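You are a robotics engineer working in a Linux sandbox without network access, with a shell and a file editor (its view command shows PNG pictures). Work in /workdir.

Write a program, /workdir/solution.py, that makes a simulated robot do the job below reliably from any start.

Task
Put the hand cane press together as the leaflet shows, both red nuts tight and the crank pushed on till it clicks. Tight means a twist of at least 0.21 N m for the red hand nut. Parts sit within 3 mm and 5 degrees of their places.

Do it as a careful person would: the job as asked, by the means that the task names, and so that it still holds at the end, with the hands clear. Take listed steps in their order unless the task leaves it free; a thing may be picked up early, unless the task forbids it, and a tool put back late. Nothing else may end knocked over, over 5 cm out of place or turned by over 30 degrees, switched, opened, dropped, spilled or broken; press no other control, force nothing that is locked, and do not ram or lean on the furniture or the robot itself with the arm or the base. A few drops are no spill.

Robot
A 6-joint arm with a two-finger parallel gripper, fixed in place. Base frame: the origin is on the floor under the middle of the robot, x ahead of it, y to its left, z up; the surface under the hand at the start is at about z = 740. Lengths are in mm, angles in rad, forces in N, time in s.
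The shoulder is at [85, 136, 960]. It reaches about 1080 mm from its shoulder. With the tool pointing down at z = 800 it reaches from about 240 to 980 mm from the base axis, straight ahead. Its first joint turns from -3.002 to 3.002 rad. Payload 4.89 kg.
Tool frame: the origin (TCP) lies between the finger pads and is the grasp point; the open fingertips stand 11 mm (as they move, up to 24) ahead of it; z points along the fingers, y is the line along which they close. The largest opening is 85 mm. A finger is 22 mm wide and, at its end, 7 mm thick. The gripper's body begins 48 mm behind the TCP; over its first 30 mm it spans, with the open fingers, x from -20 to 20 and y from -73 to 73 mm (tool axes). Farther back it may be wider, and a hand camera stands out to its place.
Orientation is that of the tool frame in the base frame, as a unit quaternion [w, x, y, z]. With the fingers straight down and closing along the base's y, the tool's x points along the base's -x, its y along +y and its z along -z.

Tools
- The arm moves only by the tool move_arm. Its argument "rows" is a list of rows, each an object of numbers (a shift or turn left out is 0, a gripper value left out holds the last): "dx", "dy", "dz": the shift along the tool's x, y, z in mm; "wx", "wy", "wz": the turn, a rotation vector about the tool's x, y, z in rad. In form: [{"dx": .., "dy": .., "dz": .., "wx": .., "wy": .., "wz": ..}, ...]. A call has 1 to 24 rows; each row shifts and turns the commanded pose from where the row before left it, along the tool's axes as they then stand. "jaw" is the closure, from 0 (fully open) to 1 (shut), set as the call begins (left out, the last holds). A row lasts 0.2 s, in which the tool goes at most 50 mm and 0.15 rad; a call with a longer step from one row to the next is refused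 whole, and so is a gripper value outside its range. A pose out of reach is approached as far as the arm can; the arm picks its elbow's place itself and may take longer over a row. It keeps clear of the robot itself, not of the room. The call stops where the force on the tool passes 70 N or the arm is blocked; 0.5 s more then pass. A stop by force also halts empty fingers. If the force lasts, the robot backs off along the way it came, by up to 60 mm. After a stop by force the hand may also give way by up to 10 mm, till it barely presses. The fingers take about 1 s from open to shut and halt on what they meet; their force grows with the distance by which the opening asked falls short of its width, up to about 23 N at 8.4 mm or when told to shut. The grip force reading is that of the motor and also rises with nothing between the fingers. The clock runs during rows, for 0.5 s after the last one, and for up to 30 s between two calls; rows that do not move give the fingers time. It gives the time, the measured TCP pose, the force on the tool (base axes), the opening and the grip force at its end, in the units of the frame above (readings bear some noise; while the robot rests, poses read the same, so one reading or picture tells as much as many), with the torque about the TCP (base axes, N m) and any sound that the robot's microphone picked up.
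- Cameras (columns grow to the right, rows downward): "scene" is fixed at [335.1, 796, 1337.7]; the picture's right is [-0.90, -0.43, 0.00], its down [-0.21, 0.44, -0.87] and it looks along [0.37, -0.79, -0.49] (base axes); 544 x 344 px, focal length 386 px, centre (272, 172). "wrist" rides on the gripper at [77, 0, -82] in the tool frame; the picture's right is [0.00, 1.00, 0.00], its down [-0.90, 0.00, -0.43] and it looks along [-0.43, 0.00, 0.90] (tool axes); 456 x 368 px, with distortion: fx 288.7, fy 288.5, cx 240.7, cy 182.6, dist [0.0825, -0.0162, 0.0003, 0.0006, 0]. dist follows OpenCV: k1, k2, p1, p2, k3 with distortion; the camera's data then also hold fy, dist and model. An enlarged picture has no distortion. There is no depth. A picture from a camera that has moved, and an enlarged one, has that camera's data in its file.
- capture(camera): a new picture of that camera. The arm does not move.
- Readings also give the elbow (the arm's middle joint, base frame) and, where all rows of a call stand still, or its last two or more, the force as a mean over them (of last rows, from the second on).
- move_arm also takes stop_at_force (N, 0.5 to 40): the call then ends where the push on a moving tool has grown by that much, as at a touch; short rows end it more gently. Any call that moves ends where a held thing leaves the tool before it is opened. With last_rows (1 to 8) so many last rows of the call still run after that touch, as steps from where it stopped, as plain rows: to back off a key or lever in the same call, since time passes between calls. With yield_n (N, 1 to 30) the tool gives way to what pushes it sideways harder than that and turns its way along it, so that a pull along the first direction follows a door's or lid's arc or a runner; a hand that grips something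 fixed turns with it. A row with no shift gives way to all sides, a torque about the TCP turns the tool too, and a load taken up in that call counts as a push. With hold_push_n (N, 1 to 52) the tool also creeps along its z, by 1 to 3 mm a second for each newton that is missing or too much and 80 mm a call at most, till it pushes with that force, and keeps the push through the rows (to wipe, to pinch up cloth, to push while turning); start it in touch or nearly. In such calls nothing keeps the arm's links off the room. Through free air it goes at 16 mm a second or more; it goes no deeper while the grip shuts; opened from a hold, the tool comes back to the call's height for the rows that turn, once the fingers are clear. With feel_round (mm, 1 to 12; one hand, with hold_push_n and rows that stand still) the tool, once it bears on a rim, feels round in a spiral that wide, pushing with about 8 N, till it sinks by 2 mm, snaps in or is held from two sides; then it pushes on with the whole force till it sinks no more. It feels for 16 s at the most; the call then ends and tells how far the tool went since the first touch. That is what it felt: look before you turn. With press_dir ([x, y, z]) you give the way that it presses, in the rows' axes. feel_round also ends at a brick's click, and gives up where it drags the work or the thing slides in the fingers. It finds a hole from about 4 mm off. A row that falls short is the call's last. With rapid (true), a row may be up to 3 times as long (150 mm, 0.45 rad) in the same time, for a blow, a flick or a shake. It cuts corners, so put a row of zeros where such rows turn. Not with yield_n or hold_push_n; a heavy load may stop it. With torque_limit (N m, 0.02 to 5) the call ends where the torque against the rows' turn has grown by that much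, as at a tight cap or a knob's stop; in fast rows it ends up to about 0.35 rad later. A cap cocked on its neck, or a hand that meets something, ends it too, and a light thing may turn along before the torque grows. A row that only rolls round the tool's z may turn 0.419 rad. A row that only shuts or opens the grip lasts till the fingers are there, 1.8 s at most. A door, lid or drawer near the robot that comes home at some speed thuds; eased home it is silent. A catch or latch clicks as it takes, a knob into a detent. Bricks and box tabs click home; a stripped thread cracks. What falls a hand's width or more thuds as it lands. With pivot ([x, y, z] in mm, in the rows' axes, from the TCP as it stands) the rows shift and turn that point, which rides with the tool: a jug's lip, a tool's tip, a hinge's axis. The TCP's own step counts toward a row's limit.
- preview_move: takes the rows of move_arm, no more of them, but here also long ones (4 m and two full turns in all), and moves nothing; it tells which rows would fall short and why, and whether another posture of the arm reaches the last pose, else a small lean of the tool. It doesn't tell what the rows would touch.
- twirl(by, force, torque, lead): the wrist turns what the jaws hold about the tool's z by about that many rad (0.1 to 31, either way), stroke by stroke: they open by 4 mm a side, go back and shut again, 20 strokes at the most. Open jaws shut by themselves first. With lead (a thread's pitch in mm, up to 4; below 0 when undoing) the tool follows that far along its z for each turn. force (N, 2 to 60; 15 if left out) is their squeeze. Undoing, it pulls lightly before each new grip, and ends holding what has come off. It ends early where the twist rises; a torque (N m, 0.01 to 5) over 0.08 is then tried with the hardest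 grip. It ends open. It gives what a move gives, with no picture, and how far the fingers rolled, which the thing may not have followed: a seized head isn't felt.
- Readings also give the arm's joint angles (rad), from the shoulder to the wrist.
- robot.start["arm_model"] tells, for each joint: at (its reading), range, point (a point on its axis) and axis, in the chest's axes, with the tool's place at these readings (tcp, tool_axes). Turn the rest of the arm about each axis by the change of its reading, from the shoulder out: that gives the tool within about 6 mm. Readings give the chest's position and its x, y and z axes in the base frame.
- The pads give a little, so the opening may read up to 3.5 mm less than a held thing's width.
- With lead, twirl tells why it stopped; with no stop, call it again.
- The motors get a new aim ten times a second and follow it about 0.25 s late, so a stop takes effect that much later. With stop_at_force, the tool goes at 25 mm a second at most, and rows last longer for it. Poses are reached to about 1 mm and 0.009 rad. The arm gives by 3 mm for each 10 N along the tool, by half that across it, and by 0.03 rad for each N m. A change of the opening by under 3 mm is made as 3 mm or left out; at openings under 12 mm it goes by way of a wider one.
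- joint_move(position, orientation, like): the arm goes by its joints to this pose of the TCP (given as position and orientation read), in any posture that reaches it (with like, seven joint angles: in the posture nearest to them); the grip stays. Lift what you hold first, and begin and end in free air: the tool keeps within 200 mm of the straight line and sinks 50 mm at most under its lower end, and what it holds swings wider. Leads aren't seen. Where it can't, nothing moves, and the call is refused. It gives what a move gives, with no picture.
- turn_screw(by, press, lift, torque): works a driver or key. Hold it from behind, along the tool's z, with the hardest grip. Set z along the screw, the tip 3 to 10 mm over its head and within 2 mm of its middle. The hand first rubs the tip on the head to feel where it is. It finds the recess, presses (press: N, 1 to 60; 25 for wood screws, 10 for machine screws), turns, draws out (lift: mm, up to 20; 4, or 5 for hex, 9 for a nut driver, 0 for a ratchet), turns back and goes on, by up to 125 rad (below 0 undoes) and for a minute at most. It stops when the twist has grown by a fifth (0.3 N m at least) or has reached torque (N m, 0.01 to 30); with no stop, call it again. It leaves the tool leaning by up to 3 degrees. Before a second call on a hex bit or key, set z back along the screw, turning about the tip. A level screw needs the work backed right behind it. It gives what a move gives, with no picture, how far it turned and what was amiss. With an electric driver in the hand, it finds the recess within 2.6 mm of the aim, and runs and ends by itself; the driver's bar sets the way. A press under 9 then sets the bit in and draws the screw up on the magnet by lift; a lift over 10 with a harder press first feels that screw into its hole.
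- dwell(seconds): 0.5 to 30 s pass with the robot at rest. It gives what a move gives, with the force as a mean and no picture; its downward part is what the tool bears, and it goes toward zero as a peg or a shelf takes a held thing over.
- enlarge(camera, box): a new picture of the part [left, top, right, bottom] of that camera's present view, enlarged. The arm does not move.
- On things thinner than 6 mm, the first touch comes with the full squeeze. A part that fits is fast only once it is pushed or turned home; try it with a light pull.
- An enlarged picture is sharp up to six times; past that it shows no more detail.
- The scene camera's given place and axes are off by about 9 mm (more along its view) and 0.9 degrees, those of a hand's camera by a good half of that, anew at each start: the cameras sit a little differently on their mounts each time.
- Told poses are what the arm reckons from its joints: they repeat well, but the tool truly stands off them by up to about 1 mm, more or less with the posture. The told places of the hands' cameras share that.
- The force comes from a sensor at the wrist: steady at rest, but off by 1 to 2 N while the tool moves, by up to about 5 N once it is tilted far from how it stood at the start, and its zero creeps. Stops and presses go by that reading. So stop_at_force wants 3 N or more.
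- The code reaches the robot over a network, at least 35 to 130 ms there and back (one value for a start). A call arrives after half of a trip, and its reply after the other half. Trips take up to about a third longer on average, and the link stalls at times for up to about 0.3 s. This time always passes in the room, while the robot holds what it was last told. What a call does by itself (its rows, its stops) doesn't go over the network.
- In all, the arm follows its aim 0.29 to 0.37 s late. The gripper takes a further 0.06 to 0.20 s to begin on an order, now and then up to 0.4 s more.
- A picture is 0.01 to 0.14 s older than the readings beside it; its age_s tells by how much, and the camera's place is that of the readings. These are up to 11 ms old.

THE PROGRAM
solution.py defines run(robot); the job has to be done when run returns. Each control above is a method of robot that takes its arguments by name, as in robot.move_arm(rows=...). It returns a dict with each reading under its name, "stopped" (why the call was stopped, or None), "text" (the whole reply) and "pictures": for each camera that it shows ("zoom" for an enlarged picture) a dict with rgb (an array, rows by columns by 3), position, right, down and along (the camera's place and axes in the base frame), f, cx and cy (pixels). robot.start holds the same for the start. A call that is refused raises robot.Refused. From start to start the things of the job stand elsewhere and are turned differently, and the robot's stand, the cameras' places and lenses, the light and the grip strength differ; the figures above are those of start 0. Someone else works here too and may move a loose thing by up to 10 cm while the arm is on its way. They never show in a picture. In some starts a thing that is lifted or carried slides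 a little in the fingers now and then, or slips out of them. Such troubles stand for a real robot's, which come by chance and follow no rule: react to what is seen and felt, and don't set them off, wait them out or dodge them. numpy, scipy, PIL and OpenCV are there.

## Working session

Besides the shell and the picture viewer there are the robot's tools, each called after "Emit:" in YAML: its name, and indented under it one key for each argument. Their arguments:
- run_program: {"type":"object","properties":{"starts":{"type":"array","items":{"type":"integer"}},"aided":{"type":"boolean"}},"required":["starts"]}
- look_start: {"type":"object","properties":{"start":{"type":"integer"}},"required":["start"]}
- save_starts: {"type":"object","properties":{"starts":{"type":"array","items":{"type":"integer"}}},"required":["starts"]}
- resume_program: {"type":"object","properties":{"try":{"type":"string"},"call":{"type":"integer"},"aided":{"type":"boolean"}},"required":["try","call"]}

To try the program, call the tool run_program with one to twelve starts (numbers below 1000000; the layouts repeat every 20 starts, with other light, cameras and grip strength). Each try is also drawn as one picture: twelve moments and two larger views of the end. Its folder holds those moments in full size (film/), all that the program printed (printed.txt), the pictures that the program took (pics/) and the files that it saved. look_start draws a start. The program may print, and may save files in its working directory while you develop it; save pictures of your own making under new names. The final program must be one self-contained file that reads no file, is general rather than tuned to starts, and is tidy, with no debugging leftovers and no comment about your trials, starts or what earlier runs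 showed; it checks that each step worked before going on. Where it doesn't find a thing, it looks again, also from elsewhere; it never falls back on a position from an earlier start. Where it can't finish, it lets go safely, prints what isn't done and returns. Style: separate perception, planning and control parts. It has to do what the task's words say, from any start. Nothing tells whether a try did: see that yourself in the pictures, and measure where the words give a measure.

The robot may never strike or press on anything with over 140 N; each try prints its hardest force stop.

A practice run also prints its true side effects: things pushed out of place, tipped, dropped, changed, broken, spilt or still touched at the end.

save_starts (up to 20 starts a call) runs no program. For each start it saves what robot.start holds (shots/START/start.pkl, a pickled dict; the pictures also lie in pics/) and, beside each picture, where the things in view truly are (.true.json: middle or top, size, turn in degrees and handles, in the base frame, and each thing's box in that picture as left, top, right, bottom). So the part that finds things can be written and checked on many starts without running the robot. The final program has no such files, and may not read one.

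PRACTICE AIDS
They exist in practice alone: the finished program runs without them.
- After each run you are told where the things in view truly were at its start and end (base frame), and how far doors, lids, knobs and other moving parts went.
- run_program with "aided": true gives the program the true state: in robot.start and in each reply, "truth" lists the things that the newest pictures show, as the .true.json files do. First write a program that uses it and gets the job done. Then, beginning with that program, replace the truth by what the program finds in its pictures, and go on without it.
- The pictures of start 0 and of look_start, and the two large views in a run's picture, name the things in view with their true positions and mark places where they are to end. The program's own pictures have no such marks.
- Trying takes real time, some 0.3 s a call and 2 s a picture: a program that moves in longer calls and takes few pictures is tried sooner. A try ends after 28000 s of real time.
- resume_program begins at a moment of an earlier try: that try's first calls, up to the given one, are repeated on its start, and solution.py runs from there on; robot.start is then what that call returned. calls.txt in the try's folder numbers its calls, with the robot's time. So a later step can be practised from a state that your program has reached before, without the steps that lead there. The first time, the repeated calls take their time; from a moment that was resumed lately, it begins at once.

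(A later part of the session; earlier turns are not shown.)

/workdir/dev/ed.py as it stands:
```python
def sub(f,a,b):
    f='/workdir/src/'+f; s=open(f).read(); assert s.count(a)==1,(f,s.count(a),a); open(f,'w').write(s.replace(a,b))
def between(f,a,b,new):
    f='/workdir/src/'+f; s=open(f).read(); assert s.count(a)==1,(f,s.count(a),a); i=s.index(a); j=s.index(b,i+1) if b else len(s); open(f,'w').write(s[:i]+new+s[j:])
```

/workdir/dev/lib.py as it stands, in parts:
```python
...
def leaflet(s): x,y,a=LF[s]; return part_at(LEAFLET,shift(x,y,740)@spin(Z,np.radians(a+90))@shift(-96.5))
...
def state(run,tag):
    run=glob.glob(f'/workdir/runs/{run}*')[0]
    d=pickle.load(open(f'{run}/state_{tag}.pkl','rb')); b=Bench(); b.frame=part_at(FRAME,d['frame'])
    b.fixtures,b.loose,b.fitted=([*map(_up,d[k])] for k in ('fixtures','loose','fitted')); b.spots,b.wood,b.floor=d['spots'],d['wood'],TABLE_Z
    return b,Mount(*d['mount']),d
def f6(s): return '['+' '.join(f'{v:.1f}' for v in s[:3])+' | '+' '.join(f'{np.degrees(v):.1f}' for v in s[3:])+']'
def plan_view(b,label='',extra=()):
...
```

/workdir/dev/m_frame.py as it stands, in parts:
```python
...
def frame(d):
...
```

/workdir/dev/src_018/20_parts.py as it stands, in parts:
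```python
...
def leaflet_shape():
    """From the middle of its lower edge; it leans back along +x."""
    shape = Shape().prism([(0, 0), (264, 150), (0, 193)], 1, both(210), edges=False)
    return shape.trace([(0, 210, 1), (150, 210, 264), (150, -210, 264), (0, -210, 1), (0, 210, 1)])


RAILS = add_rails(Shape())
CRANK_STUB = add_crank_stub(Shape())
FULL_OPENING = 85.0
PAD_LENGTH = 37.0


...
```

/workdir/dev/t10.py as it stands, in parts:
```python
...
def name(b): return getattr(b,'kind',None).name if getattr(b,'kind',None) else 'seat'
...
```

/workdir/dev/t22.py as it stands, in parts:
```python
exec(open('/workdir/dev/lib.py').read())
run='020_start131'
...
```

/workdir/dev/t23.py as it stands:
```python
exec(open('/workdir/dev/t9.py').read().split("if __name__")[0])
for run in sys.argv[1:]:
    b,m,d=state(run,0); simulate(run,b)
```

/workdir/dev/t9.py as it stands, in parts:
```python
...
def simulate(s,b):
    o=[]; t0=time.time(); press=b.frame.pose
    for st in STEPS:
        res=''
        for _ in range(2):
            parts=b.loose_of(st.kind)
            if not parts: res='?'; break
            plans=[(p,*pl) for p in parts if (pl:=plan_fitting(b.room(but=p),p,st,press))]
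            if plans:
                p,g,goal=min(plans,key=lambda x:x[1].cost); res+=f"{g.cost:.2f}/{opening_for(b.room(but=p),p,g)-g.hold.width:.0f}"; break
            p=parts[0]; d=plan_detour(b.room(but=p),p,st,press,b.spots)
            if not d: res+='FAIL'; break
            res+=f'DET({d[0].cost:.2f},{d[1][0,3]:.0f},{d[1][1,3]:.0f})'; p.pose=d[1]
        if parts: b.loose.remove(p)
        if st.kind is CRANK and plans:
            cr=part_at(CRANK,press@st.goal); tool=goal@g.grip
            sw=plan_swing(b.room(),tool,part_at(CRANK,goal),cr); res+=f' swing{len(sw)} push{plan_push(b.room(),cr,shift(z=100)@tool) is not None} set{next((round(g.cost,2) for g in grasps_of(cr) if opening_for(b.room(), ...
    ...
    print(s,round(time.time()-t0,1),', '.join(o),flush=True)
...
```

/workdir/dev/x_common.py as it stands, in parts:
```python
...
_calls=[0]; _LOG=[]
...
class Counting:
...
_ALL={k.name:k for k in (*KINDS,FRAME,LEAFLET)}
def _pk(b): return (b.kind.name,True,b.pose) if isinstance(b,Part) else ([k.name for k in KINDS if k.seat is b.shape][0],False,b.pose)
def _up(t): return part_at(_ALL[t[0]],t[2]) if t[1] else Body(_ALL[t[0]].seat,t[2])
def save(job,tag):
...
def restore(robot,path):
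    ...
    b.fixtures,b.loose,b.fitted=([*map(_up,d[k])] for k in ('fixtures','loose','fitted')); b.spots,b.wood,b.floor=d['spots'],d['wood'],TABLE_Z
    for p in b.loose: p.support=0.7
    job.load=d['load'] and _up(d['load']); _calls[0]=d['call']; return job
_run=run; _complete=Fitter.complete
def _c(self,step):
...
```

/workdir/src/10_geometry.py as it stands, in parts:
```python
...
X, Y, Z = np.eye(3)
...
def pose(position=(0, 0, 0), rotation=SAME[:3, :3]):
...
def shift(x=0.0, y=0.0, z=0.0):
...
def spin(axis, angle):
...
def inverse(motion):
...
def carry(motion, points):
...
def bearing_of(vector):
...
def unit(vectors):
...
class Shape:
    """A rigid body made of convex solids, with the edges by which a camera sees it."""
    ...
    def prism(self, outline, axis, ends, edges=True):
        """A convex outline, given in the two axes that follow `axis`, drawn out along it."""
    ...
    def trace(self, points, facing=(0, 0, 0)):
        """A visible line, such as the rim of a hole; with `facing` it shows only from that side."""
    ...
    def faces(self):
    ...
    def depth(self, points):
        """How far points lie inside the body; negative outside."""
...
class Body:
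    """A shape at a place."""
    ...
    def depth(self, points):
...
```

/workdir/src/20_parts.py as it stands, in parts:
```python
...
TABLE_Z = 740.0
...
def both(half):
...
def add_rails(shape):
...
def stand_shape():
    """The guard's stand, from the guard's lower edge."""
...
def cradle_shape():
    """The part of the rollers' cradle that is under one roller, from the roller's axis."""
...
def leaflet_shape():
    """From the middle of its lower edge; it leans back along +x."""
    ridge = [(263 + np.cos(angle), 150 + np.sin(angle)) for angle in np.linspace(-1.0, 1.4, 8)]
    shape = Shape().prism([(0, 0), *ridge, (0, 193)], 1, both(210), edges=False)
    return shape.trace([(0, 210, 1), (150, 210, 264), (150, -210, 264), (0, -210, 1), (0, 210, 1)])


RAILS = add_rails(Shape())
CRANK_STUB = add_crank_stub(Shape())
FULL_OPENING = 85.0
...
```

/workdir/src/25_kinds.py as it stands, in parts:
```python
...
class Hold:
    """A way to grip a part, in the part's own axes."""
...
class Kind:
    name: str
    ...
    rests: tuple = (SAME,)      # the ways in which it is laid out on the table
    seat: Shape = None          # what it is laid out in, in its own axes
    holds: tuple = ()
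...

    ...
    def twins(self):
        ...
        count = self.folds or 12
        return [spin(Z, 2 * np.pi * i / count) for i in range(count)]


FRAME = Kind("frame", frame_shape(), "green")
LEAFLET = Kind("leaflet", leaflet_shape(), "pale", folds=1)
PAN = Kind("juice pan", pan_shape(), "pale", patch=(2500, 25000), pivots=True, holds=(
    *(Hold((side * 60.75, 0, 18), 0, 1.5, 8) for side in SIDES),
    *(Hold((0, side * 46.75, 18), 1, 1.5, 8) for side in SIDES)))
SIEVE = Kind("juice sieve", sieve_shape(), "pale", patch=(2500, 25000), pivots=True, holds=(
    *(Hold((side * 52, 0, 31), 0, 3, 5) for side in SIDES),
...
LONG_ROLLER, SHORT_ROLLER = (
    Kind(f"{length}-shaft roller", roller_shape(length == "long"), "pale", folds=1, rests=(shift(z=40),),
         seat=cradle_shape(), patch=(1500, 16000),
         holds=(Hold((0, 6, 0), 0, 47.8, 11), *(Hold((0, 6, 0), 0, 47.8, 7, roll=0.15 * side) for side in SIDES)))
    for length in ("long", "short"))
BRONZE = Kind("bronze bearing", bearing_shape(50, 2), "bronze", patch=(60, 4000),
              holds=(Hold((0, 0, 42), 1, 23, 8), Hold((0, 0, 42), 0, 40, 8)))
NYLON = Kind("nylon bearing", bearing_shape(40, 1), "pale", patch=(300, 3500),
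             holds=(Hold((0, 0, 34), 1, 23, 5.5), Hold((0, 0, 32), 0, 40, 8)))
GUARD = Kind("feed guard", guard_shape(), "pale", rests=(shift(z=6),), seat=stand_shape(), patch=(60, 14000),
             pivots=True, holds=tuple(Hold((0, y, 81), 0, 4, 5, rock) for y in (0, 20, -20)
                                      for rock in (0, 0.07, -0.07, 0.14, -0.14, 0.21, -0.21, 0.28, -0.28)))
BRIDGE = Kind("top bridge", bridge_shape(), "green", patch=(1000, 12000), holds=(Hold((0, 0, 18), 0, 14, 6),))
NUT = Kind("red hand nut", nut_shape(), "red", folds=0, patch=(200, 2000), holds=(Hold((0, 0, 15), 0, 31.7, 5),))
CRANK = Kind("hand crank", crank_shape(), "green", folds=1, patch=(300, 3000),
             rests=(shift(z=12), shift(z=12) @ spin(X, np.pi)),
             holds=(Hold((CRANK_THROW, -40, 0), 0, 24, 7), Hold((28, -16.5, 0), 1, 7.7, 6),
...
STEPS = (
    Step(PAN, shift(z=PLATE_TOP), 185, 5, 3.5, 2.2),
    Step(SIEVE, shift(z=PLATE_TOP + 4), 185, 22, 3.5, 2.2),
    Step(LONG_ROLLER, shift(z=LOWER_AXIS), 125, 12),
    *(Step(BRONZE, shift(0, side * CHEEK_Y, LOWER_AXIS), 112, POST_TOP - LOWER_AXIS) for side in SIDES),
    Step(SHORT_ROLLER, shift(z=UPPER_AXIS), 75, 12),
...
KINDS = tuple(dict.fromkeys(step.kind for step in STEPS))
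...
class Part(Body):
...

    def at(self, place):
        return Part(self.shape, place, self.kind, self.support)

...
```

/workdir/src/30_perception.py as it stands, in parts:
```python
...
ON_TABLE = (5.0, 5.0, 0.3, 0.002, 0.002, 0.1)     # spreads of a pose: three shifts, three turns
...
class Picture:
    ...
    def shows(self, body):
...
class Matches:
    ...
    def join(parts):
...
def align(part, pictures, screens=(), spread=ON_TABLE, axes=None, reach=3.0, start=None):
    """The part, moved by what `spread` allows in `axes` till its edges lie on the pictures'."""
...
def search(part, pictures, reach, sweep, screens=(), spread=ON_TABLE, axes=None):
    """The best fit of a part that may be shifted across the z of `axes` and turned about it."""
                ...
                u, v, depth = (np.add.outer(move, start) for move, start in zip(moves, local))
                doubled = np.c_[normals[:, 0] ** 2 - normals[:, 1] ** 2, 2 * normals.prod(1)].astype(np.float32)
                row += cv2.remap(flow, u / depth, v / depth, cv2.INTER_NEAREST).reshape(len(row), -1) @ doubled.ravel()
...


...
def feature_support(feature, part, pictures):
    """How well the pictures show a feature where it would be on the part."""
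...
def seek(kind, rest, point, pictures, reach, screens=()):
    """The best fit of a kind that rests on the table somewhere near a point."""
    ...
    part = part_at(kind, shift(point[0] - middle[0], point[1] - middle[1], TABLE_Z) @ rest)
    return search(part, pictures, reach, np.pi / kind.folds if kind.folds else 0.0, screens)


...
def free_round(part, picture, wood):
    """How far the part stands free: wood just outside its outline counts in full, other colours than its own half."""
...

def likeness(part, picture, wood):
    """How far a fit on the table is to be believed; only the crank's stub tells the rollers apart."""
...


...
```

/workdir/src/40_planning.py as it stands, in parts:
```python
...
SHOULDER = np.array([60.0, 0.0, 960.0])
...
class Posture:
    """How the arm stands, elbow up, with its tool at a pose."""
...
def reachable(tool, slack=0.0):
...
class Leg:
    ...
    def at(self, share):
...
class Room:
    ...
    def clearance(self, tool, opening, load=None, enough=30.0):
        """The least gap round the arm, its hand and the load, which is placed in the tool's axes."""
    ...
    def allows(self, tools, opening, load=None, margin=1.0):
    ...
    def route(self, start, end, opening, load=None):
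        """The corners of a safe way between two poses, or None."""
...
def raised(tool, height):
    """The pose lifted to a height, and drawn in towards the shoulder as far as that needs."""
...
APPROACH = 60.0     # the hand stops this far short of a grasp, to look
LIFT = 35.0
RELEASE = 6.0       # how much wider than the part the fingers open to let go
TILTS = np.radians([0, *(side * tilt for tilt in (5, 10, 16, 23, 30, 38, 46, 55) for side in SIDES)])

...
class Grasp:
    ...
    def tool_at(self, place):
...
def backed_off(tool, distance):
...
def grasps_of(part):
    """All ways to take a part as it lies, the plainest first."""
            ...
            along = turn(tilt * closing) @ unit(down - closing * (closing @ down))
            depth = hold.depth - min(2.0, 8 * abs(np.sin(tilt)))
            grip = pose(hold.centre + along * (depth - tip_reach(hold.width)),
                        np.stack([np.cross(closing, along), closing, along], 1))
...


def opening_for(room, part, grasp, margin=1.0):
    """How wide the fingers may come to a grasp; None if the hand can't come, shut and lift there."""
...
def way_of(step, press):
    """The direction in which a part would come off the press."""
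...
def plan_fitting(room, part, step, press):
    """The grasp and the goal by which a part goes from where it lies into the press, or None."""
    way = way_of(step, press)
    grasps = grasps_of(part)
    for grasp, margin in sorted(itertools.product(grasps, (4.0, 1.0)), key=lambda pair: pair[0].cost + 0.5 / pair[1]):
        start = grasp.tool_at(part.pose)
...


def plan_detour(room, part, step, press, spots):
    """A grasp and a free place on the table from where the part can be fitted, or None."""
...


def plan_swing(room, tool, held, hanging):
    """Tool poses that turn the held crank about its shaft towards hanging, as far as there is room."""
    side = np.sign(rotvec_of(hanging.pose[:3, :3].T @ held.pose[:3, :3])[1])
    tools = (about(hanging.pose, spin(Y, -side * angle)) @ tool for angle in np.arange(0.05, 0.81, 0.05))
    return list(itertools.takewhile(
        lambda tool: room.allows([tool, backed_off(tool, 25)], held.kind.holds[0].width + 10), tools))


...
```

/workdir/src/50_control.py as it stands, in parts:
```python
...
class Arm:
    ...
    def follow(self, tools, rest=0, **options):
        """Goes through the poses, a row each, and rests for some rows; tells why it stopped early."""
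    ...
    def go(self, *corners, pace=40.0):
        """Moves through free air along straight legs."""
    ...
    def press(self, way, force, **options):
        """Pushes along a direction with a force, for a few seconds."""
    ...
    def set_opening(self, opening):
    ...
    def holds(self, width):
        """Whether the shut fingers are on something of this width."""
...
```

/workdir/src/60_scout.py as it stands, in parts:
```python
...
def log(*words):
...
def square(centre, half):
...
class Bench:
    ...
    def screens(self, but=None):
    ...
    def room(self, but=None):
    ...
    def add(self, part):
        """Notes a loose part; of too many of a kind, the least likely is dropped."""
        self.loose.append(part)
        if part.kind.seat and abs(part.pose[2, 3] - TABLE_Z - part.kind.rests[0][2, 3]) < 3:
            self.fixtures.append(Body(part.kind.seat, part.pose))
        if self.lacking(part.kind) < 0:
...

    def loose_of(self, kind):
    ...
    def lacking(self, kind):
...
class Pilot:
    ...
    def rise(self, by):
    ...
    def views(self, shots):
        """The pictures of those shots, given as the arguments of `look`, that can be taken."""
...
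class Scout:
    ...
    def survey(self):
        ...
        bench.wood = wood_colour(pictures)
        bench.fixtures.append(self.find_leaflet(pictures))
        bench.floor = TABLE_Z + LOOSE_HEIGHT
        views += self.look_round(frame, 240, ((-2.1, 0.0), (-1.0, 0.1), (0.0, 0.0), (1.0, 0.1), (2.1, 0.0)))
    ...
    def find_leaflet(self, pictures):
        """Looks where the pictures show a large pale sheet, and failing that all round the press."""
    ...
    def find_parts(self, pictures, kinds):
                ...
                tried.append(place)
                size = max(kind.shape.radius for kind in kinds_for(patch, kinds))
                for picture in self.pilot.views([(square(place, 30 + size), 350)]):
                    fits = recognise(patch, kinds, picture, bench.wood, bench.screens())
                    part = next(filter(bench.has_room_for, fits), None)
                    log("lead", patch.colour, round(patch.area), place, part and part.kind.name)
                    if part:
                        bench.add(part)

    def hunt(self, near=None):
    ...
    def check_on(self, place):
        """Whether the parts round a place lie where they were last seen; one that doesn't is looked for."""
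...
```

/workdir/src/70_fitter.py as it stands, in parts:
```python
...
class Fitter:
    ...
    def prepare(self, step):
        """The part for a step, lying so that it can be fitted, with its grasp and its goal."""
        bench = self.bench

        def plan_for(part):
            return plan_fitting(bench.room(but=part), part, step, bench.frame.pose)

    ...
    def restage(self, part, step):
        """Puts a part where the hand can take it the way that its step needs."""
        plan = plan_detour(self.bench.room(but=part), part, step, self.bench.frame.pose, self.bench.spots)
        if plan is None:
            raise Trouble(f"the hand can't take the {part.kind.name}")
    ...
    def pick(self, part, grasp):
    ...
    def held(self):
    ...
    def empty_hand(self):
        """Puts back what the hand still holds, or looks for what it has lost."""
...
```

```bash
cd /workdir && cp -r src dev/src_021 && cat > /tmp/e.py <<'E'
exec(open('/workdir/dev/ed.py').read())
sub('20_parts.py','''    """From the middle of its lower edge; it leans back along +x."""
    ridge = [(263 + np.cos(angle), 150 + np.sin(angle)) for angle in np.linspace(-1.0, 1.4, 8)]
    shape = Shape().prism([(0, 0), *ridge, (0, 193)], 1, both(210), edges=False)
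    return shape.trace([(0, 210, 1), (150, 210, 264), (150, -210, 264), (0, -210, 1), (0, 210, 1)])
''','''    """From the middle of its lower edge; it leans back along +x. The solid leaves a margin round it."""
    ridge = [(252 + 12 * np.cos(angle), 146 + 12 * np.sin(angle)) for angle in np.linspace(-1.0, 1.4, 8)]
    shape = Shape().prism([(0, -12), *ridge, (0, 205)], 1, both(220), edges=False)
    return shape.trace([(0, 210, 1), (150, 210, 264), (150, -210, 264), (0, -210, 1), (0, 210, 1)])
''')
E
grep -n "shown = ~self.hides" -B3 -A2 src/10_geometry.py; grep -n "LEAFLET" src/*.py
```

```text
220-            points += [spine + radius * (lean * unit(toward) + side * sideways) for side in SIDES]
221-            directions.append(np.tile(along, (2 * count, 1)))
222-        points, directions = np.vstack(points), np.vstack(directions)
223:        shown = ~self.hides(points, eye)
224-        return points[shown], directions[shown]
225-
src/25_kinds.py:34:LEAFLET = Kind("leaflet", leaflet_shape(), "pale", folds=1)
src/60_scout.py:179:                leaflet = seek(LEAFLET, SAME, place, views, 230, [bench.frame])
```

```bash
cd /workdir && cat > /tmp/e.py <<'E'
exec(open('/workdir/dev/ed.py').read())
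sub('20_parts.py','''    ridge = [(263 + np.cos(angle), 150 + np.sin(angle)) for angle in np.linspace(-1.0, 1.4, 8)]
    shape = Shape().prism([(0, 0), *ridge, (0, 193)], 1, both(210), edges=False)
    return shape.trace([(0, 210, 1), (150, 210, 264), (150, -210, 264), (0, -210, 1), (0, 210, 1)])
''','''    shape = Shape().prism([(0, 0), (264, 150), (0, 193)], 1, both(210), edges=False)
    return shape.trace([(0, 210, 1), (150, 210, 264), (150, -210, 264), (0, -210, 1), (0, 210, 1)])


def leaflet_margin():
    """The room that the arm leaves to the leaflet, whose place is known less well than the parts'."""
    ridge = [(252 + 12 * np.cos(angle), 146 + 12 * np.sin(angle)) for angle in np.linspace(-1.0, 1.4, 8)]
    return Shape().prism([(0, -12), *ridge, (0, 205)], 1, both(220), edges=False)
''')
sub('25_kinds.py','''LEAFLET = Kind("leaflet", leaflet_shape(), "pale", folds=1)''','''LEAFLET = Kind("leaflet", leaflet_shape(), "pale", folds=1, seat=leaflet_margin())''')
sub('60_scout.py','''        bench.fixtures.append(self.find_leaflet(pictures))
''','''        leaflet = self.find_leaflet(pictures)
        bench.fixtures += [leaflet, Body(LEAFLET.seat, leaflet.pose)]
''')
sub('40_planning.py','''        lambda tool: room.allows([tool, backed_off(tool, 25)], held.kind.holds[0].width + 10), tools))''',
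'''        lambda tool: room.allows([tool, backed_off(tool, 25), shift(z=30) @ backed_off(tool, 25)],
                                 held.kind.holds[0].width + 10), tools))''')
sub('30_perception.py','''                doubled = np.c_''','''                depth = np.maximum(depth, 1)
                doubled = np.c_''')
E
python3 /tmp/e.py
sed -i 's/\[k.name for k in KINDS if k.seat is b.shape\]/[k.name for k in (*KINDS,LEAFLET) if k.seat is b.shape]/' dev/x_common.py
python3 - <<'E'
s=open('/workdir/dev/lib.py').read()
s=s.replace("b.spots,b.wood,b.floor=d['spots'],d['wood'],TABLE_Z\n","b.spots,b.wood,b.floor=d['spots'],d['wood'],TABLE_Z\n    if not any(f.shape is LEAFLET.seat for f in b.fixtures): b.fixtures.append(Body(LEAFLET.seat,b.fixtures[0].pose))\n")
open('/workdir/dev/lib.py','w').write(s)
s=open('/workdir/dev/x_common.py').read()
s=s.replace("    for p in b.loose: p.support=0.7\n","    for p in b.loose: p.support=0.7\n    if not any(f.shape is LEAFLET.seat for f in b.fixtures): b.fixtures.append(Body(LEAFLET.seat,b.fixtures[0].pose))\n")
open('/workdir/dev/x_common.py','w').write(s)
E
python3 dev/t23.py 020_start131 021_start151 021_start118 021_start122 021_start135 021_start134 021_start128 021_start140
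```

```text
020_start131 12.8 jupa 0.30, jusi 0.26, loro FAIL, brbe 0.00, brbe DET(0.70,481,606)0.28, shro 0.24/14, nybe 0.17, nybe FAIL, fegu 0.00, tobr 0.52, renu FAIL, renu FAIL, hacr 0.14 swing11 pushTrue set0.47
021_start151 11.8 jupa 0.30, jusi 0.26, loro FAIL, brbe 0.00, brbe DET(0.70,481,607)0.17/8, shro 0.24/14, nybe 0.17, nybe FAIL, fegu 0.00, tobr 0.52, renu FAIL, renu FAIL, hacr 0.14 swing11 pushTrue set0.47
021_start118 6.0 jupa 0.39, jusi 0.26, loro FAIL, brbe 0.09, brbe 0.17, shro 0.16, nybe 0.00, nybe 0.17, fegu 0.00, tobr 0.00, renu 0.17, renu FAIL, hacr 0.14 swing5 pushTrue set0.47
021_start122 1.6 jupa 0.30, jusi 0.35, loro 0.06, brbe 0.00, brbe 0.00, shro 0.01, nybe 0.00, nybe 0.00, fegu 0.40, tobr 0.00, renu 0.00, renu 0.00, hacr 0.48/14 swing3 pushTrue set0.47
021_start135 4.5 jupa DET(0.83,899,405)0.30, jusi 0.35/14, loro 0.06, brbe 0.00, brbe 0.00, shro 0.01, nybe 0.00, nybe 0.00, fegu 0.09, tobr 0.00, renu 0.00, renu 0.09, hacr 0.48/8 swing3 pushTrue set0.47
021_start134 1.4 jupa 0.30, jusi 1.22, loro 0.06, brbe 0.00, brbe 0.17, shro 0.01, nybe 0.00, nybe 0.00, fegu 0.28, tobr 0.00, renu 0.00, renu 0.00, hacr 0.14 swing4 pushTrue set0.47
021_start128 1.7 jupa 0.30, jusi 0.26, loro 0.06, brbe 0.00, brbe 0.00, shro 0.01, nybe 0.00, nybe 0.00, fegu 1.01/56, tobr 0.00, renu 0.00, renu 0.09, hacr 0.14 swing7 pushTrue set0.47
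021_start140 1.3 jupa 0.30, jusi 0.26, loro 0.06, brbe 0.00, brbe 0.00, shro 0.01, nybe 0.00, nybe 0.00, fegu 1.11/56, tobr 0.00, renu 0.00, renu 0.00, hacr 0.14 swing7 pushTrue set0.47
```

```bash
cd /workdir && cat > /tmp/t2.py <<'E'
exec(open('/workdir/dev/lib.py').read())
for run,tag,k in (('020_start131',2,LONG_ROLLER),('021_start118',2,LONG_ROLLER)):
  b,m,d=state(run,tag)
  part=b.loose_of(k)[0]; lf=b.fixtures[0]; z=b.fixtures[-1]
  print([type(f).__name__ for f in b.fixtures], lf.pose[:3,3], z.shape is LEAFLET.seat)
  for g in grasps_of(part)[:20:2]:
    tool=g.tool_at(part.pose)
    if reachable(tool):
        p=Posture(tool)
        print(k.name,round(g.cost,2),round(-lf.depth(p.upper_arm).max()),round(-z.depth(p.upper_arm).max()),round(-z.depth(p.links).max()), opening_for(b.room(but=part),part,g))
print(LEAFLET.seat.faces[0],LEAFLET.seat.faces[1])
E
python3 /tmp/t2.py
```

```text
['Part', 'Body', 'Body', 'Body', 'Body', 'Body'] [364.46 380.63 740.03] True
long-shaft roller 0.15 13 31 65 None
long-shaft roller 0.21 26 72 113 None
long-shaft roller 0.23 16 41 77 None
long-shaft roller 0.3 29 78 119 None
long-shaft roller 0.3 23 66 105 None
['Part', 'Body', 'Body', 'Body', 'Body'] [530.55 -65.56 740.23] True
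long-shaft roller 0.06 33 77 118 None
long-shaft roller 0.15 37 86 129 None
long-shaft roller 0.15 28 65 103 None
long-shaft roller 0.21 37 99 131 None
long-shaft roller 0.21 13 36 71 None
long-shaft roller 0.23 39 93 134 None
long-shaft roller 0.23 21 47 81 None
long-shaft roller 0.3 40 105 135 None
long-shaft roller 0.3 34 92 125 None
long-shaft roller 0.3 21 56 98 None
[[-0.87  0.    0.5 ]
 [-0.74  0.    0.68]
 [-0.47  0.    0.88]
 [-0.14  0.    0.99]
 [ 0.2  -0.    0.98]
 [ 0.52 -0.    0.86]
 [ 0.77 -0.    0.63]
 [ 0.94 -0.    0.34]
 [ 0.98 -0.    0.18]
 [ 0.    0.   -1.  ]
 [-0.   -1.   -0.  ]
 [ 0.    1.    0.  ]] [ 10.42  74.56 166.52 240.47 287.81 303.02 284.33 233.92 201.55   0.   220.   220.  ]
```

```bash
cd /workdir && cat > /tmp/e.py <<'E'
exec(open('/workdir/dev/ed.py').read())
sub('60_scout.py','''        leaflet = self.find_leaflet(pictures)
        bench.fixtures += [leaflet, Body(LEAFLET.seat, leaflet.pose)]
''','''        bench.fixtures.append(Part(LEAFLET_MARGIN, self.find_leaflet(pictures).pose, LEAFLET))
''')
sub('25_kinds.py',''', seat=leaflet_margin())''',''')''')
sub('20_parts.py','''RAILS = add_rails(Shape())
''','''LEAFLET_MARGIN = leaflet_margin()
RAILS = add_rails(Shape())
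''')
for f in ('lib.py','x_common.py'):
    s=open('/workdir/dev/'+f).read()
    s=s.replace("    if not any(f.shape is LEAFLET.seat for f in b.fixtures): b.fixtures.append(Body(LEAFLET.seat,b.fixtures[0].pose))\n","    b.fixtures[0].shape=LEAFLET_MARGIN\n").replace('(*KINDS,LEAFLET) if k.seat','KINDS if k.seat')
    open('/workdir/dev/'+f,'w').write(s)
E
python3 /tmp/e.py; python3 dev/t23.py 020_start131 021_start151 021_start118 021_start122 021_start135 021_start134 021_start128 021_start140
```

```text
020_start131 4.0 jupa 0.30, jusi 0.26, loro 0.21, brbe 0.00, brbe DET(0.70,481,606)0.28, shro 0.01, nybe 0.00, nybe 0.00, fegu 0.00, tobr 0.00, renu 0.00, renu 0.52, hacr 0.14 swing11 pushTrue set0.47
021_start151 3.6 jupa 0.30, jusi 0.26, loro 0.21, brbe 0.00, brbe DET(0.70,481,607)0.17/8, shro 0.01, nybe 0.00, nybe 0.00, fegu 0.00, tobr 0.00, renu 0.00, renu 0.52, hacr 0.14 swing11 pushTrue set0.47
021_start118 1.3 jupa 0.30, jusi 0.26, loro 0.06, brbe 0.00, brbe 0.09, shro 0.01, nybe 0.00, nybe 0.00, fegu 0.00, tobr 0.00, renu 0.00, renu 0.09, hacr 0.14 swing5 pushTrue set0.47
021_start122 1.5 jupa 0.30, jusi 0.35, loro 0.06, brbe 0.00, brbe 0.00, shro 0.01, nybe 0.00, nybe 0.00, fegu 0.40, tobr 0.00, renu 0.00, renu 0.00, hacr 0.48/14 swing3 pushTrue set0.47
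021_start135 4.5 jupa DET(0.83,899,405)0.30, jusi 0.35/14, loro 0.06, brbe 0.00, brbe 0.00, shro 0.01, nybe 0.00, nybe 0.00, fegu 0.09, tobr 0.00, renu 0.00, renu 0.09, hacr 0.48/8 swing3 pushTrue set0.47
021_start134 1.4 jupa 0.30, jusi 1.22, loro 0.06, brbe 0.00, brbe 0.17, shro 0.01, nybe 0.00, nybe 0.00, fegu 0.28, tobr 0.00, renu 0.00, renu 0.00, hacr 0.14 swing4 pushTrue set0.47
021_start128 1.6 jupa 0.30, jusi 0.26, loro 0.06, brbe 0.00, brbe 0.00, shro 0.01, nybe 0.00, nybe 0.00, fegu 1.01/56, tobr 0.00, renu 0.00, renu 0.09, hacr 0.14 swing7 pushTrue set0.47
021_start140 1.3 jupa 0.30, jusi 0.26, loro 0.06, brbe 0.00, brbe 0.00, shro 0.01, nybe 0.00, nybe 0.00, fegu 1.11/56, tobr 0.00, renu 0.00, renu 0.00, hacr 0.14 swing7 pushTrue set0.47
```

```bash
cd /workdir && cat > /tmp/e.py <<'E'
exec(open('/workdir/dev/ed.py').read())
sub('40_planning.py','np.arange(0.05, 0.81, 0.05)','np.arange(0.05, 0.41, 0.05)')
sub('25_kinds.py','''    seat: Shape = None ''','''    falls: tuple = ()           # the turns in which it may also come to lie, once it has fallen
    seat: Shape = None ''')
sub('25_kinds.py','''        return [spin(Z, 2 * np.pi * i / count) for i in range(count)]

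''','''        return [spin(Z, 2 * np.pi * i / count) for i in range(count)]

    @property
    def fallen(self):
        return tuple(shift(z=-carry(fall, self.shape.corners)[:, 2].min()) @ fall for fall in self.falls)


ON_FACE, ON_EDGE, UPSIDE_DOWN = spin(X, np.pi / 2), spin(Y, np.pi / 2), spin(X, np.pi)
''')
sub('25_kinds.py','''         seat=cradle_shape(), patch=(1500, 16000),
''','''         falls=(spin(X, 0.015),), seat=cradle_shape(), patch=(1500, 16000),
''')
sub('25_kinds.py','''"bronze", patch=(60, 4000),''','''"bronze", falls=(ON_FACE, ON_EDGE), patch=(60, 4000),''')
sub('25_kinds.py','''"pale", patch=(300, 3500),''','''"pale", falls=(ON_FACE, ON_EDGE, UPSIDE_DOWN), patch=(300, 3500),''')
sub('25_kinds.py','''folds=0, patch=(200, 2000), holds''','''folds=0, falls=(ON_FACE, UPSIDE_DOWN), patch=(200, 2000),
           holds''')
sub('25_kinds.py','shift(z=12) @ spin(X, np.pi))','shift(z=12) @ UPSIDE_DOWN)')

sub('40_planning.py','''            depth = hold.depth - min(2.0, 8 * abs(np.sin(tilt)))
''','''            headroom = carry(part.pose, hold.centre)[2] - TABLE_Z - TIP_GAP - 11 * abs(np.sin(tilt))
            depth = min(hold.depth - min(2.0, 8 * abs(np.sin(tilt))), headroom / np.cos(tilt))
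''')
sub('40_planning.py','''RELEASE = 6.0 ''','''TIP_GAP = 2.0       # what the fingertips keep off the table
RELEASE = 6.0 ''')
sub('40_planning.py','''    way = way_of(step, press)
    grasps = grasps_of(part)
''','''    way = way_of(step, press)
    grasps = [] if part.kind.falls and part.pose[2, 2] < 0.8 else grasps_of(part)
''')
between('40_planning.py','def plan_detour(','def plan_swing(','''def takes_for(room, part, rest):
    """The plainest grasps that can take a part now and leave it lying in this way."""
    def slant(grasp, place):
        return np.arccos(np.clip(-grasp.tool_at(place)[2, 2], -1, 1))

    grasps = [grasp for grasp in grasps_of(part)
              if slant(grasp, rest) < STEEPEST and abs(grasp.tool_at(rest)[2, 1]) < 0.4]
    grasps.sort(key=lambda grasp: grasp.cost + max(0.0, slant(grasp, rest) - slant(grasp, part.pose)))
    return list(itertools.islice((grasp for grasp in grasps if opening_for(room, part, grasp)), 12))


def moves_of(room, part, rests, spots):
    """The grasps and places by which a part can be put elsewhere on the table."""
    options = [(rest, takes) for rest in rests if (takes := takes_for(room, part, rest))]
    heading = bearing_of(part.pose[:3, 0])
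    for spot, yaw, (rest, takes) in itertools.product(spots, np.radians([0, 45, -45, 90, -90, 135, -135, 180]), options):
        staged = part.at(pose(spot) @ spin(Z, heading + yaw) @ shift(*-carry(rest, part.shape.middle)[:2]) @ rest)
        if all(staged.clearance(body) > 15 for body in room.bodies):
            grasp = next((grasp for grasp in takes if opening_for(room, staged, grasp)), None)
            if grasp:
                yield grasp, staged


def plan_detour(room, part, step, press, spots, moves):
    """The first of so many moves about the table after which the part can be fitted, or None."""
    spots = sorted(spots, key=lambda spot: np.linalg.norm(spot - part.middle))
    if moves == 1:
        for grasp, staged in moves_of(room, part, part.kind.rests, spots):
            onward = plan_fitting(room, staged, step, press)
            if onward and onward[0].cost < 0.45 and reachable(onward[0].tool_at(staged.pose), 12):
                return grasp, staged.pose
        return None
    rests = [rest @ twin for rest in part.kind.fallen for twin in part.kind.twins]
    roomy = sorted(spots, key=lambda spot: abs(np.linalg.norm(spot - SHOULDER) - 650) / 3 - elbow_room(room, spot))
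    for grasp, staged in itertools.islice(moves_of(room, part, rests, roomy[:3]), 16):
        if plan_detour(room, staged, step, press, roomy[:12], moves - 1):
            return grasp, staged.pose
    return None


def elbow_room(room, spot):
    """How far a place on the table is from the nearest thing, told up to a hand's width."""
    return min(100.0, *(-body.depth(spot[None] + 20 * Z)[0] for body in room.bodies))


''')
sub('40_planning.py','''TILTS = np''','''STEEPEST = 1.2      # how far the hand may lean where it puts a part down
TILTS = np''')
sub('70_fitter.py','''        plan = plan_detour(self.bench.room(but=part), part, step, self.bench.frame.pose, self.bench.spots)
''','''        bench = self.bench
        plans = (plan_detour(bench.room(but=part), part, step, bench.frame.pose, bench.spots, moves) for moves in (1, 2, 3))
        plan = next(filter(None, plans), None)
''')
E
python3 /tmp/e.py; sed -i 's/d=plan_detour(b.room(but=p),p,st,press,b.spots)/d=plan_detour(b.room(but=p),p,st,press,b.spots,1)/' dev/t9.py
python3 dev/t23.py 020_start131 021_start151 021_start122 021_start135
cat > dev/t24.py <<'E'
exec(open('/workdir/dev/lib.py').read())
rng=np.random.default_rng(int(sys.argv[1]))
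runs=['021_start128','021_start151','021_start118','021_start134','021_start127','021_start135']
for tag in eval(sys.argv[2]):
  st=STEPS[tag]
  for fi,rest in enumerate(st.kind.fallen):
    out=[]
    for run in runs*2:
        b,m,d=state(run,tag); part=b.loose_of(st.kind)[rng.integers(len(b.loose_of(st.kind)))]; press=b.frame.pose; room=b.room(but=part); p0=part.middle
        while True:
            sh=rng.uniform(0,0.6); xy=(p0*(1-sh)+sh*press[:3,3])[:2]+rng.normal(0,35,2)
            part.pose=shift(*xy,740)@spin(Z,rng.uniform(-np.pi,np.pi))@rest
            if all(part.clearance(o)>1 for o in room.bodies): break
        t=time.time(); res=''; r0=np.hypot(*(part.middle-SHOULDER)[:2]); c0=min(part.clearance(o,99) for o in room.bodies)
        for n in range(5):
            if plan_fitting(room,part,st,press): res+='F'; break
            for moves in (1,2,3):
                pl=plan_detour(room,part,st,press,b.spots,moves)
                if pl: break
            if not pl: res+=f'X(r{r0:.0f},c{c0:.0f})'; break
            g,place=pl; a=backed_off(g.tool_at(part.pose),APPROACH); e=shift(z=35)@g.tool_at(place)
            ok=room.route(shift(z=35)@g.tool_at(part.pose),e,g.hold.width,part.at(inverse(g.grip)))
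            res+=str(moves)+('' if ok else '!'); part.pose=place
        out.append(res+(f'[{time.time()-t:.0f}s]' if time.time()-t>5 else ''))
    print(st.kind.name,fi,' '.join(out),flush=True)
E
timeout 560 python3 dev/t24.py 0 "(2,3,5,6,10)"
```

```text
020_start131 4.0 jupa 0.30, jusi 0.26, loro 0.21, brbe 0.00, brbe DET(0.70,481,606)0.28, shro 0.01, nybe 0.00, nybe 0.00, fegu 0.00, tobr 0.00, renu 0.00, renu 0.52, hacr 0.14 swing8 pushTrue set0.47
021_start151 3.5 jupa 0.30, jusi 0.26, loro 0.21, brbe 0.00, brbe DET(0.70,481,607)0.17/8, shro 0.01, nybe 0.00, nybe 0.00, fegu 0.00, tobr 0.00, renu 0.00, renu 0.52, hacr 0.14 swing8 pushTrue set0.47
021_start122 1.5 jupa 0.30, jusi 0.35, loro 0.06, brbe 0.00, brbe 0.00, shro 0.01, nybe 0.00, nybe 0.00, fegu 0.40, tobr 0.00, renu 0.00, renu 0.00, hacr 0.48/14 swing3 pushTrue set0.47
021_start135 4.5 jupa DET(0.83,899,405)0.30, jusi 0.35/14, loro 0.06, brbe 0.00, brbe 0.00, shro 0.01, nybe 0.00, nybe 0.00, fegu 0.09, tobr 0.00, renu 0.00, renu 0.09, hacr 0.48/8 swing3 pushTrue set0.47
long-shaft roller 0 X(r631,c6) X(r847,c8) F F X(r529,c3) F F F F F F X(r781,c3)
bronze bearing 0 X(r684,c8) 1F 21F 21F 21F 1F 1F 1F[11s] 21F X(r943,c5) 21F 21F
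bronze bearing 1 1F 21F 21F 1F 1F X(r728,c3) 1F 1F 21F X(r925,c22) 21F 1FTraceback (most recent call last):
  File "/workdir/dev/t24.py", line 9, in <module>
    b,m,d=state(run,tag); part=b.loose_of(st.kind)[rng.integers(len(b.loose_of(st.kind)))]; press=b.frame.pose; room=b.room(but=part); p0=part.middle
          ~~~~~^^^^^^^^^
  File "<string>", line 43, in state
FileNotFoundError: [Errno 2] No such file or directory: '/workdir/runs/021_start128/state_5.pkl'
```

```bash
cd /workdir && sed -i "s/runs=\['021_start128',/runs=['021_start140',/" dev/t24.py && timeout 560 python3 dev/t24.py 0 "(6,10)"
```

```text
nylon bearing 0 X(r738,c4) 21F 21F X(r768,c12) X(r446,c17) 1F 21F 21F 21F 1F 21F 1F
nylon bearing 1 1F 21F 21F 1F 21F 21F 1F 21F[11s] 21F 21F 21F 1F
nylon bearing 2 21F X(r835,c13) 321F[10s] 21F 21F 21F 21F 21F 21F 21F 21F 21F
red hand nut 0 1F X(r814,c7) 21F 1F 1F 21F 1F 21F 21F 1F 1F 1F
red hand nut 1 21F[6s] 321F[44s] 321F[42s] 21F[9s] 21F[13s] 21F[8s] 21F[7s] 321F[58s] 321F[59s] 321F[38s] 21F[10s] 21F[7s]
```

```bash
cd /workdir && cat > /tmp/e.py <<'E'
exec(open('/workdir/dev/ed.py').read())
between('30_perception.py','def likeness(',None,'''def likeness(part, pictures, wood, screens):
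    """How far a fit on the table is to be believed; only the crank's stub tells the rollers apart."""
    if part.kind in (LONG_ROLLER, SHORT_ROLLER):
        if (feature_support(CRANK_STUB, part, pictures) > 0.3) != (part.kind is LONG_ROLLER):
            return 0.0
    return part.support * free_round(part, pictures[0], wood) * pictures[0].shows(part)


def kinds_for(patch, kinds):
    return [kind for kind in kinds if kind.colour == patch.colour and kind.patch[0] < patch.area < kind.patch[1]]


def recognise(patch, kinds, pictures, wood, screens):
    """The parts that a patch of colour may belong to, by pictures from close by; the likeliest first.

    Given more than one picture, the parts are also tried in the ways in which they may have fallen.
    """
    fits = []
    for kind in kinds_for(patch, kinds):
        for rest in kind.rests + (kind.fallen if pictures[1:] else ()):
            point = patch.place(0.8 * carry(rest, kind.shape.corners)[:, 2].max())
            fit = seek(kind, rest, point, pictures, 12 + 0.6 * kind.shape.radius, screens)
            fit = align(fit, [*pictures, patch.picture], screens, (5.0, 5.0, 1.0, *ON_TABLE[3:]), reach=2.0)
            fit.support = likeness(fit, pictures, wood, screens)
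            fits.append(fit)
    log("fits", [(fit.kind.name.split()[-1][:4], fit.support) for fit in fits])
    return sorted((fit for fit in fits if fit.support > 0.33), key=lambda fit: -fit.support)
''')
sub('30_perception.py','''    return search(part, pictures, reach, np.pi / kind.folds if kind.folds else 0.0, screens)
''','''    folds = kind.folds if abs(rest[2, 2]) > 0.9 else 1
    return search(part, pictures, reach, np.pi / folds if folds else 0.0, screens)
''')
sub('60_scout.py','''                size = max(kind.shape.radius for kind in kinds_for(patch, kinds))
                for picture in self.pilot.views([(square(place, 30 + size), 350)]):
                    fits = recognise(patch, kinds, picture, bench.wood, bench.screens())
                    part = next(filter(bench.has_room_for, fits), None)
                    log("lead", patch.colour, round(patch.area), place, part and part.kind.name)
                    if part:
                        bench.add(part)
''','''                part = self.examine(patch, kinds_for(patch, kinds))
                log("lead", patch.colour, round(patch.area), place, part and part.kind.name, part and part.pose[2])
                if part:
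                    bench.add(part)

    def examine(self, patch, kinds):
        """The part that a patch belongs to, if any; once the work has begun it may lie in any way."""
        bench, place = self.bench, patch.place(30)
        outline = square(place, 30 + max(kind.shape.radius for kind in kinds))
        shots = [(outline, 350)]
        if bench.spots and any(kind.falls for kind in kinds):
            shots += [(outline, 250, bearing_of(SHOULDER - place) + side, 0.25) for side in (1.3, -1.3)]
        pictures = list(self.pilot.views(shots))
        fits = recognise(patch, kinds, pictures, bench.wood, bench.screens()) if pictures else []
        return next(filter(bench.has_room_for, fits), None)
''')
sub('60_scout.py','''        if part.kind.seat and abs(part.pose[2, 3] - TABLE_Z - part.kind.rests[0][2, 3]) < 3:
''','''        if part.kind.seat and not self.spots:
''')
sub('25_kinds.py','''rests=(shift(z=6),), seat=stand_shape(), patch=(60, 14000),
             pivots=True, holds=tuple(Hold((0, y, 81), 0, 4, 5, rock) for y in (0, 20, -20)
                                      for rock''','''rests=(shift(z=6),), falls=(ON_EDGE,), seat=stand_shape(),
             patch=(60, 14000), pivots=True,
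             holds=tuple(Hold((0, y, 81), 0, 4, 5, rock) for y in (0, 20, -20)
                         for rock''')
E
python3 /tmp/e.py; grep -n "SAVED" runs/021_start127/log.txt runs/021_start140/log.txt runs/021_start121/log.txt | head -40 | tr '\n' ' '
cat > dev/x_d.py <<'E'


def drop_test(robot, path, order, seed, stand=True):
    job = restore(Counting(robot), path); b = job.bench; arm = job.arm; rng = np.random.default_rng(seed)
    for tag in order:
        step = STEPS[tag]
        try:
            log('== drop', step.kind.name)
            if not b.loose_of(step.kind): continue
            parts = b.loose_of(step.kind); part = parts[rng.integers(len(parts))]
            if not job.scout.check_on(part.middle): continue
            plan = plan_fitting(b.room(but=part), part, step, b.frame.pose)
            if not plan: continue
            job.pick(part, plan[0])
            up = rng.uniform(60, 190); to = unit((b.frame.middle - arm.tool[:3, 3]) * (1, 1, 0))
            arm.go(raised(arm.tool, arm.tool[2, 3] + up))
            w = job.grasp.hold.width + 3.5
            side = rng.uniform(0, 12)
            arm.follow([pose(to * side * k + Z * 4 * k) @ arm.tool for k in range(1, 5)], jaw=float(1 - w / 85))
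            log('dropped from', job.held().middle)
            arm.set_opening(0); job.empty_hand()
            for n in range(4):
                if b.lacking(step.kind): log('NOT FOUND'); break
                part = b.loose_of(step.kind)[-1]
                log('lies', part.middle, part.pose[2], part.support)
                save(job, f'd{_calls[0]}')
                if plan_fitting(b.room(but=part), part, step, b.frame.pose) or not stand: break
                job.restage(part, step)
                job.scout.check_on(b.loose[-1].middle)
        except Trouble as t:
            log('TROUBLE', t); job.empty_hand()
    for p in b.loose: log('end', p.kind.name, p.middle, p.pose[2])
    job.pilot.rise(100)
E
cat > dev/x_c.py <<'E'
def run(robot): drop_test(robot,'/workdir/runs/021_start127/state_2.pkl',(3,6,10,3,6,10,3,6,10,9,5,8),1)
E
dev/build.sh dev/x_common.py dev/x_d.py dev/x_c.py
```

```text
runs/021_start127/log.txt:37:77 SAVED 0 runs/021_start127/log.txt:51:106 SAVED 1 runs/021_start127/log.txt:65:132 SAVED 2 runs/021_start127/log.txt:79:156 SAVED 3 runs/021_start127/log.txt:92:182 SAVED 4 runs/021_start127/log.txt:105:208 SAVED 5 runs/021_start127/log.txt:120:234 SAVED 6 runs/021_start127/log.txt:133:256 SAVED 7 runs/021_start127/log.txt:146:282 SAVED 8 runs/021_start127/log.txt:161:310 SAVED 9 runs/021_start127/log.txt:174:336 SAVED 10 runs/021_start127/log.txt:193:371 SAVED 11 runs/021_start127/log.txt:212:404 SAVED 12 runs/021_start140/log.txt:33:73 SAVED 0 runs/021_start140/log.txt:47:100 SAVED 1 runs/021_start140/log.txt:61:129 SAVED 2 runs/021_start140/log.txt:75:153 SAVED 3 runs/021_start140/log.txt:88:177 SAVED 4 runs/021_start140/log.txt:101:202 SAVED 5 runs/021_start140/log.txt:116:229 SAVED 6 runs/021_start140/log.txt:129:255 SAVED 7 runs/021_start140/log.txt:142:278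 SAVED 8 runs/021_start140/log.txt:157:307 SAVED 9 runs/021_start140/log.txt:170:333 SAVED 10 runs/021_start140/log.txt:189:368 SAVED 11 runs/021_start140/log.txt:208:405 SAVED 12 runs/021_start121/log.txt:31:69 SAVED 0 runs/021_start121/log.txt:45:97 SAVED 1 runs/021_start121/log.txt:59:126 SAVED 2 runs/021_start121/log.txt:73:149 SAVED 3 runs/021_start121/log.txt:86:173 SAVED 4 runs/021_start121/log.txt:99:200 SAVED 5 runs/021_start121/log.txt:114:224 SAVED 6 runs/021_start121/log.txt:127:250 SAVED 7 runs/021_start121/log.txt:140:277 SAVED 8 runs/021_start121/log.txt:155:303 SAVED 9 runs/021_start121/log.txt:168:329 SAVED 10 runs/021_start121/log.txt:187:363 SAVED 11 runs/021_start121/log.txt:206:396 SAVED 12 
```

```bash
cd /workdir && cat > /tmp/e.py <<'E'
exec(open('/workdir/dev/ed.py').read())
sub('60_scout.py','''        if part.kind.seat and not self.spots:
''','''        if part.kind.seat and np.abs(part.pose[2, 2:] - (1, TABLE_Z + part.kind.rests[0][2, 3])).max() < 3:
''')
E
sed -i 's/np.abs(part.pose\[2, 2:\] - (1, TABLE_Z + part.kind.rests\[0\]\[2, 3\])).max() < 3/part.upright and abs(part.pose[2, 3] - TABLE_Z - part.kind.rests[0][2, 3]) < 3/' /tmp/e.py
cat >> /tmp/e.py <<'E'
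sub('25_kinds.py','''    def at(self, place):
''','''    @property
    def upright(self):
        return self.pose[2, 2] > 0.8

    def at(self, place):
''')
sub('40_planning.py','part.kind.falls and part.pose[2, 2] < 0.8','part.kind.falls and not part.upright')
E
python3 /tmp/e.py; dev/build.sh dev/x_common.py dev/x_d.py dev/x_c.py
```

```text
(no output)
```

Emit:
resume_program:
  try: "021_start127"
  call: 132
  aided: true

```text
start 127: the program ran to its end; ended at 1395 s after 532 calls; force stops 0; side effects: hp nut on the floor; hp guard was dropped, not set down; hp mid was dropped, not set down; hp upper was dropped, not set down; hp bridge was dropped, not set down; picture: runs/022_start127/film.png
truly, at the start (base frame, mm): juice pan middle [721.0, 181.0, 753.0], turned -92.0 degrees; juice sieve middle [869.0, 277.0, 758.0], turned -174.0 degrees; long-shaft roller middle [491.0, 216.0, 780.0], turned -155.0 degrees; short-shaft roller middle [562.0, 263.0, 780.0], turned -155.0 degrees; bronze bearing middle [609.0, 105.0, 765.0], turned -126.0 degrees; nylon bearing middle [610.0, -150.0, 760.0], turned 146.0 degrees; bronze bearing middle [532.0, -151.0, 765.0], turned 5.0 degrees; nylon bearing middle [464.0, -142.0, 760.0], turned 27.0 degrees; top bridge middle [583.0, -301.0, 752.0], turned 135.0 degrees; feed guard middle [742.0, -344.0, 789.0], turned -69.0 degrees; red hand nut middle [478.0, 27.0, 750.0], turned -94.0 degrees; red hand nut middle [491.0, -70.0, 750.0], turned 174.0 degrees; hand crank middle [732.0, -212.0, 752.0], turned -136.0 degrees; guard stand middle [742.0, -344.0, 753.0], turned -69.0 degrees
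truly, at the end (base frame, mm): juice pan middle [640.0, -5.0, 763.0], turned -91.0 degrees; juice sieve middle [640.0, -5.0, 772.0], turned -90.0 degrees; long-shaft roller middle [490.0, 216.0, 779.0], turned -156.0 degrees; short-shaft roller middle [561.0, 262.0, 780.0], turned -156.0 degrees; bronze bearing middle [553.0, 99.0, 752.0], turned 115.0 degrees; bronze bearing middle [532.0, -151.0, 765.0], turned 5.0 degrees; nylon bearing middle [464.0, -142.0, 760.0], turned 27.0 degrees; top bridge middle [583.0, -300.0, 752.0], turned 134.0 degrees; feed guard middle [742.0, -344.0, 789.0], turned -70.0 degrees; red hand nut middle [424.0, 28.0, 750.0], turned -85.0 degrees; hand crank middle [734.0, -211.0, 752.0], turned -134.0 degrees
```

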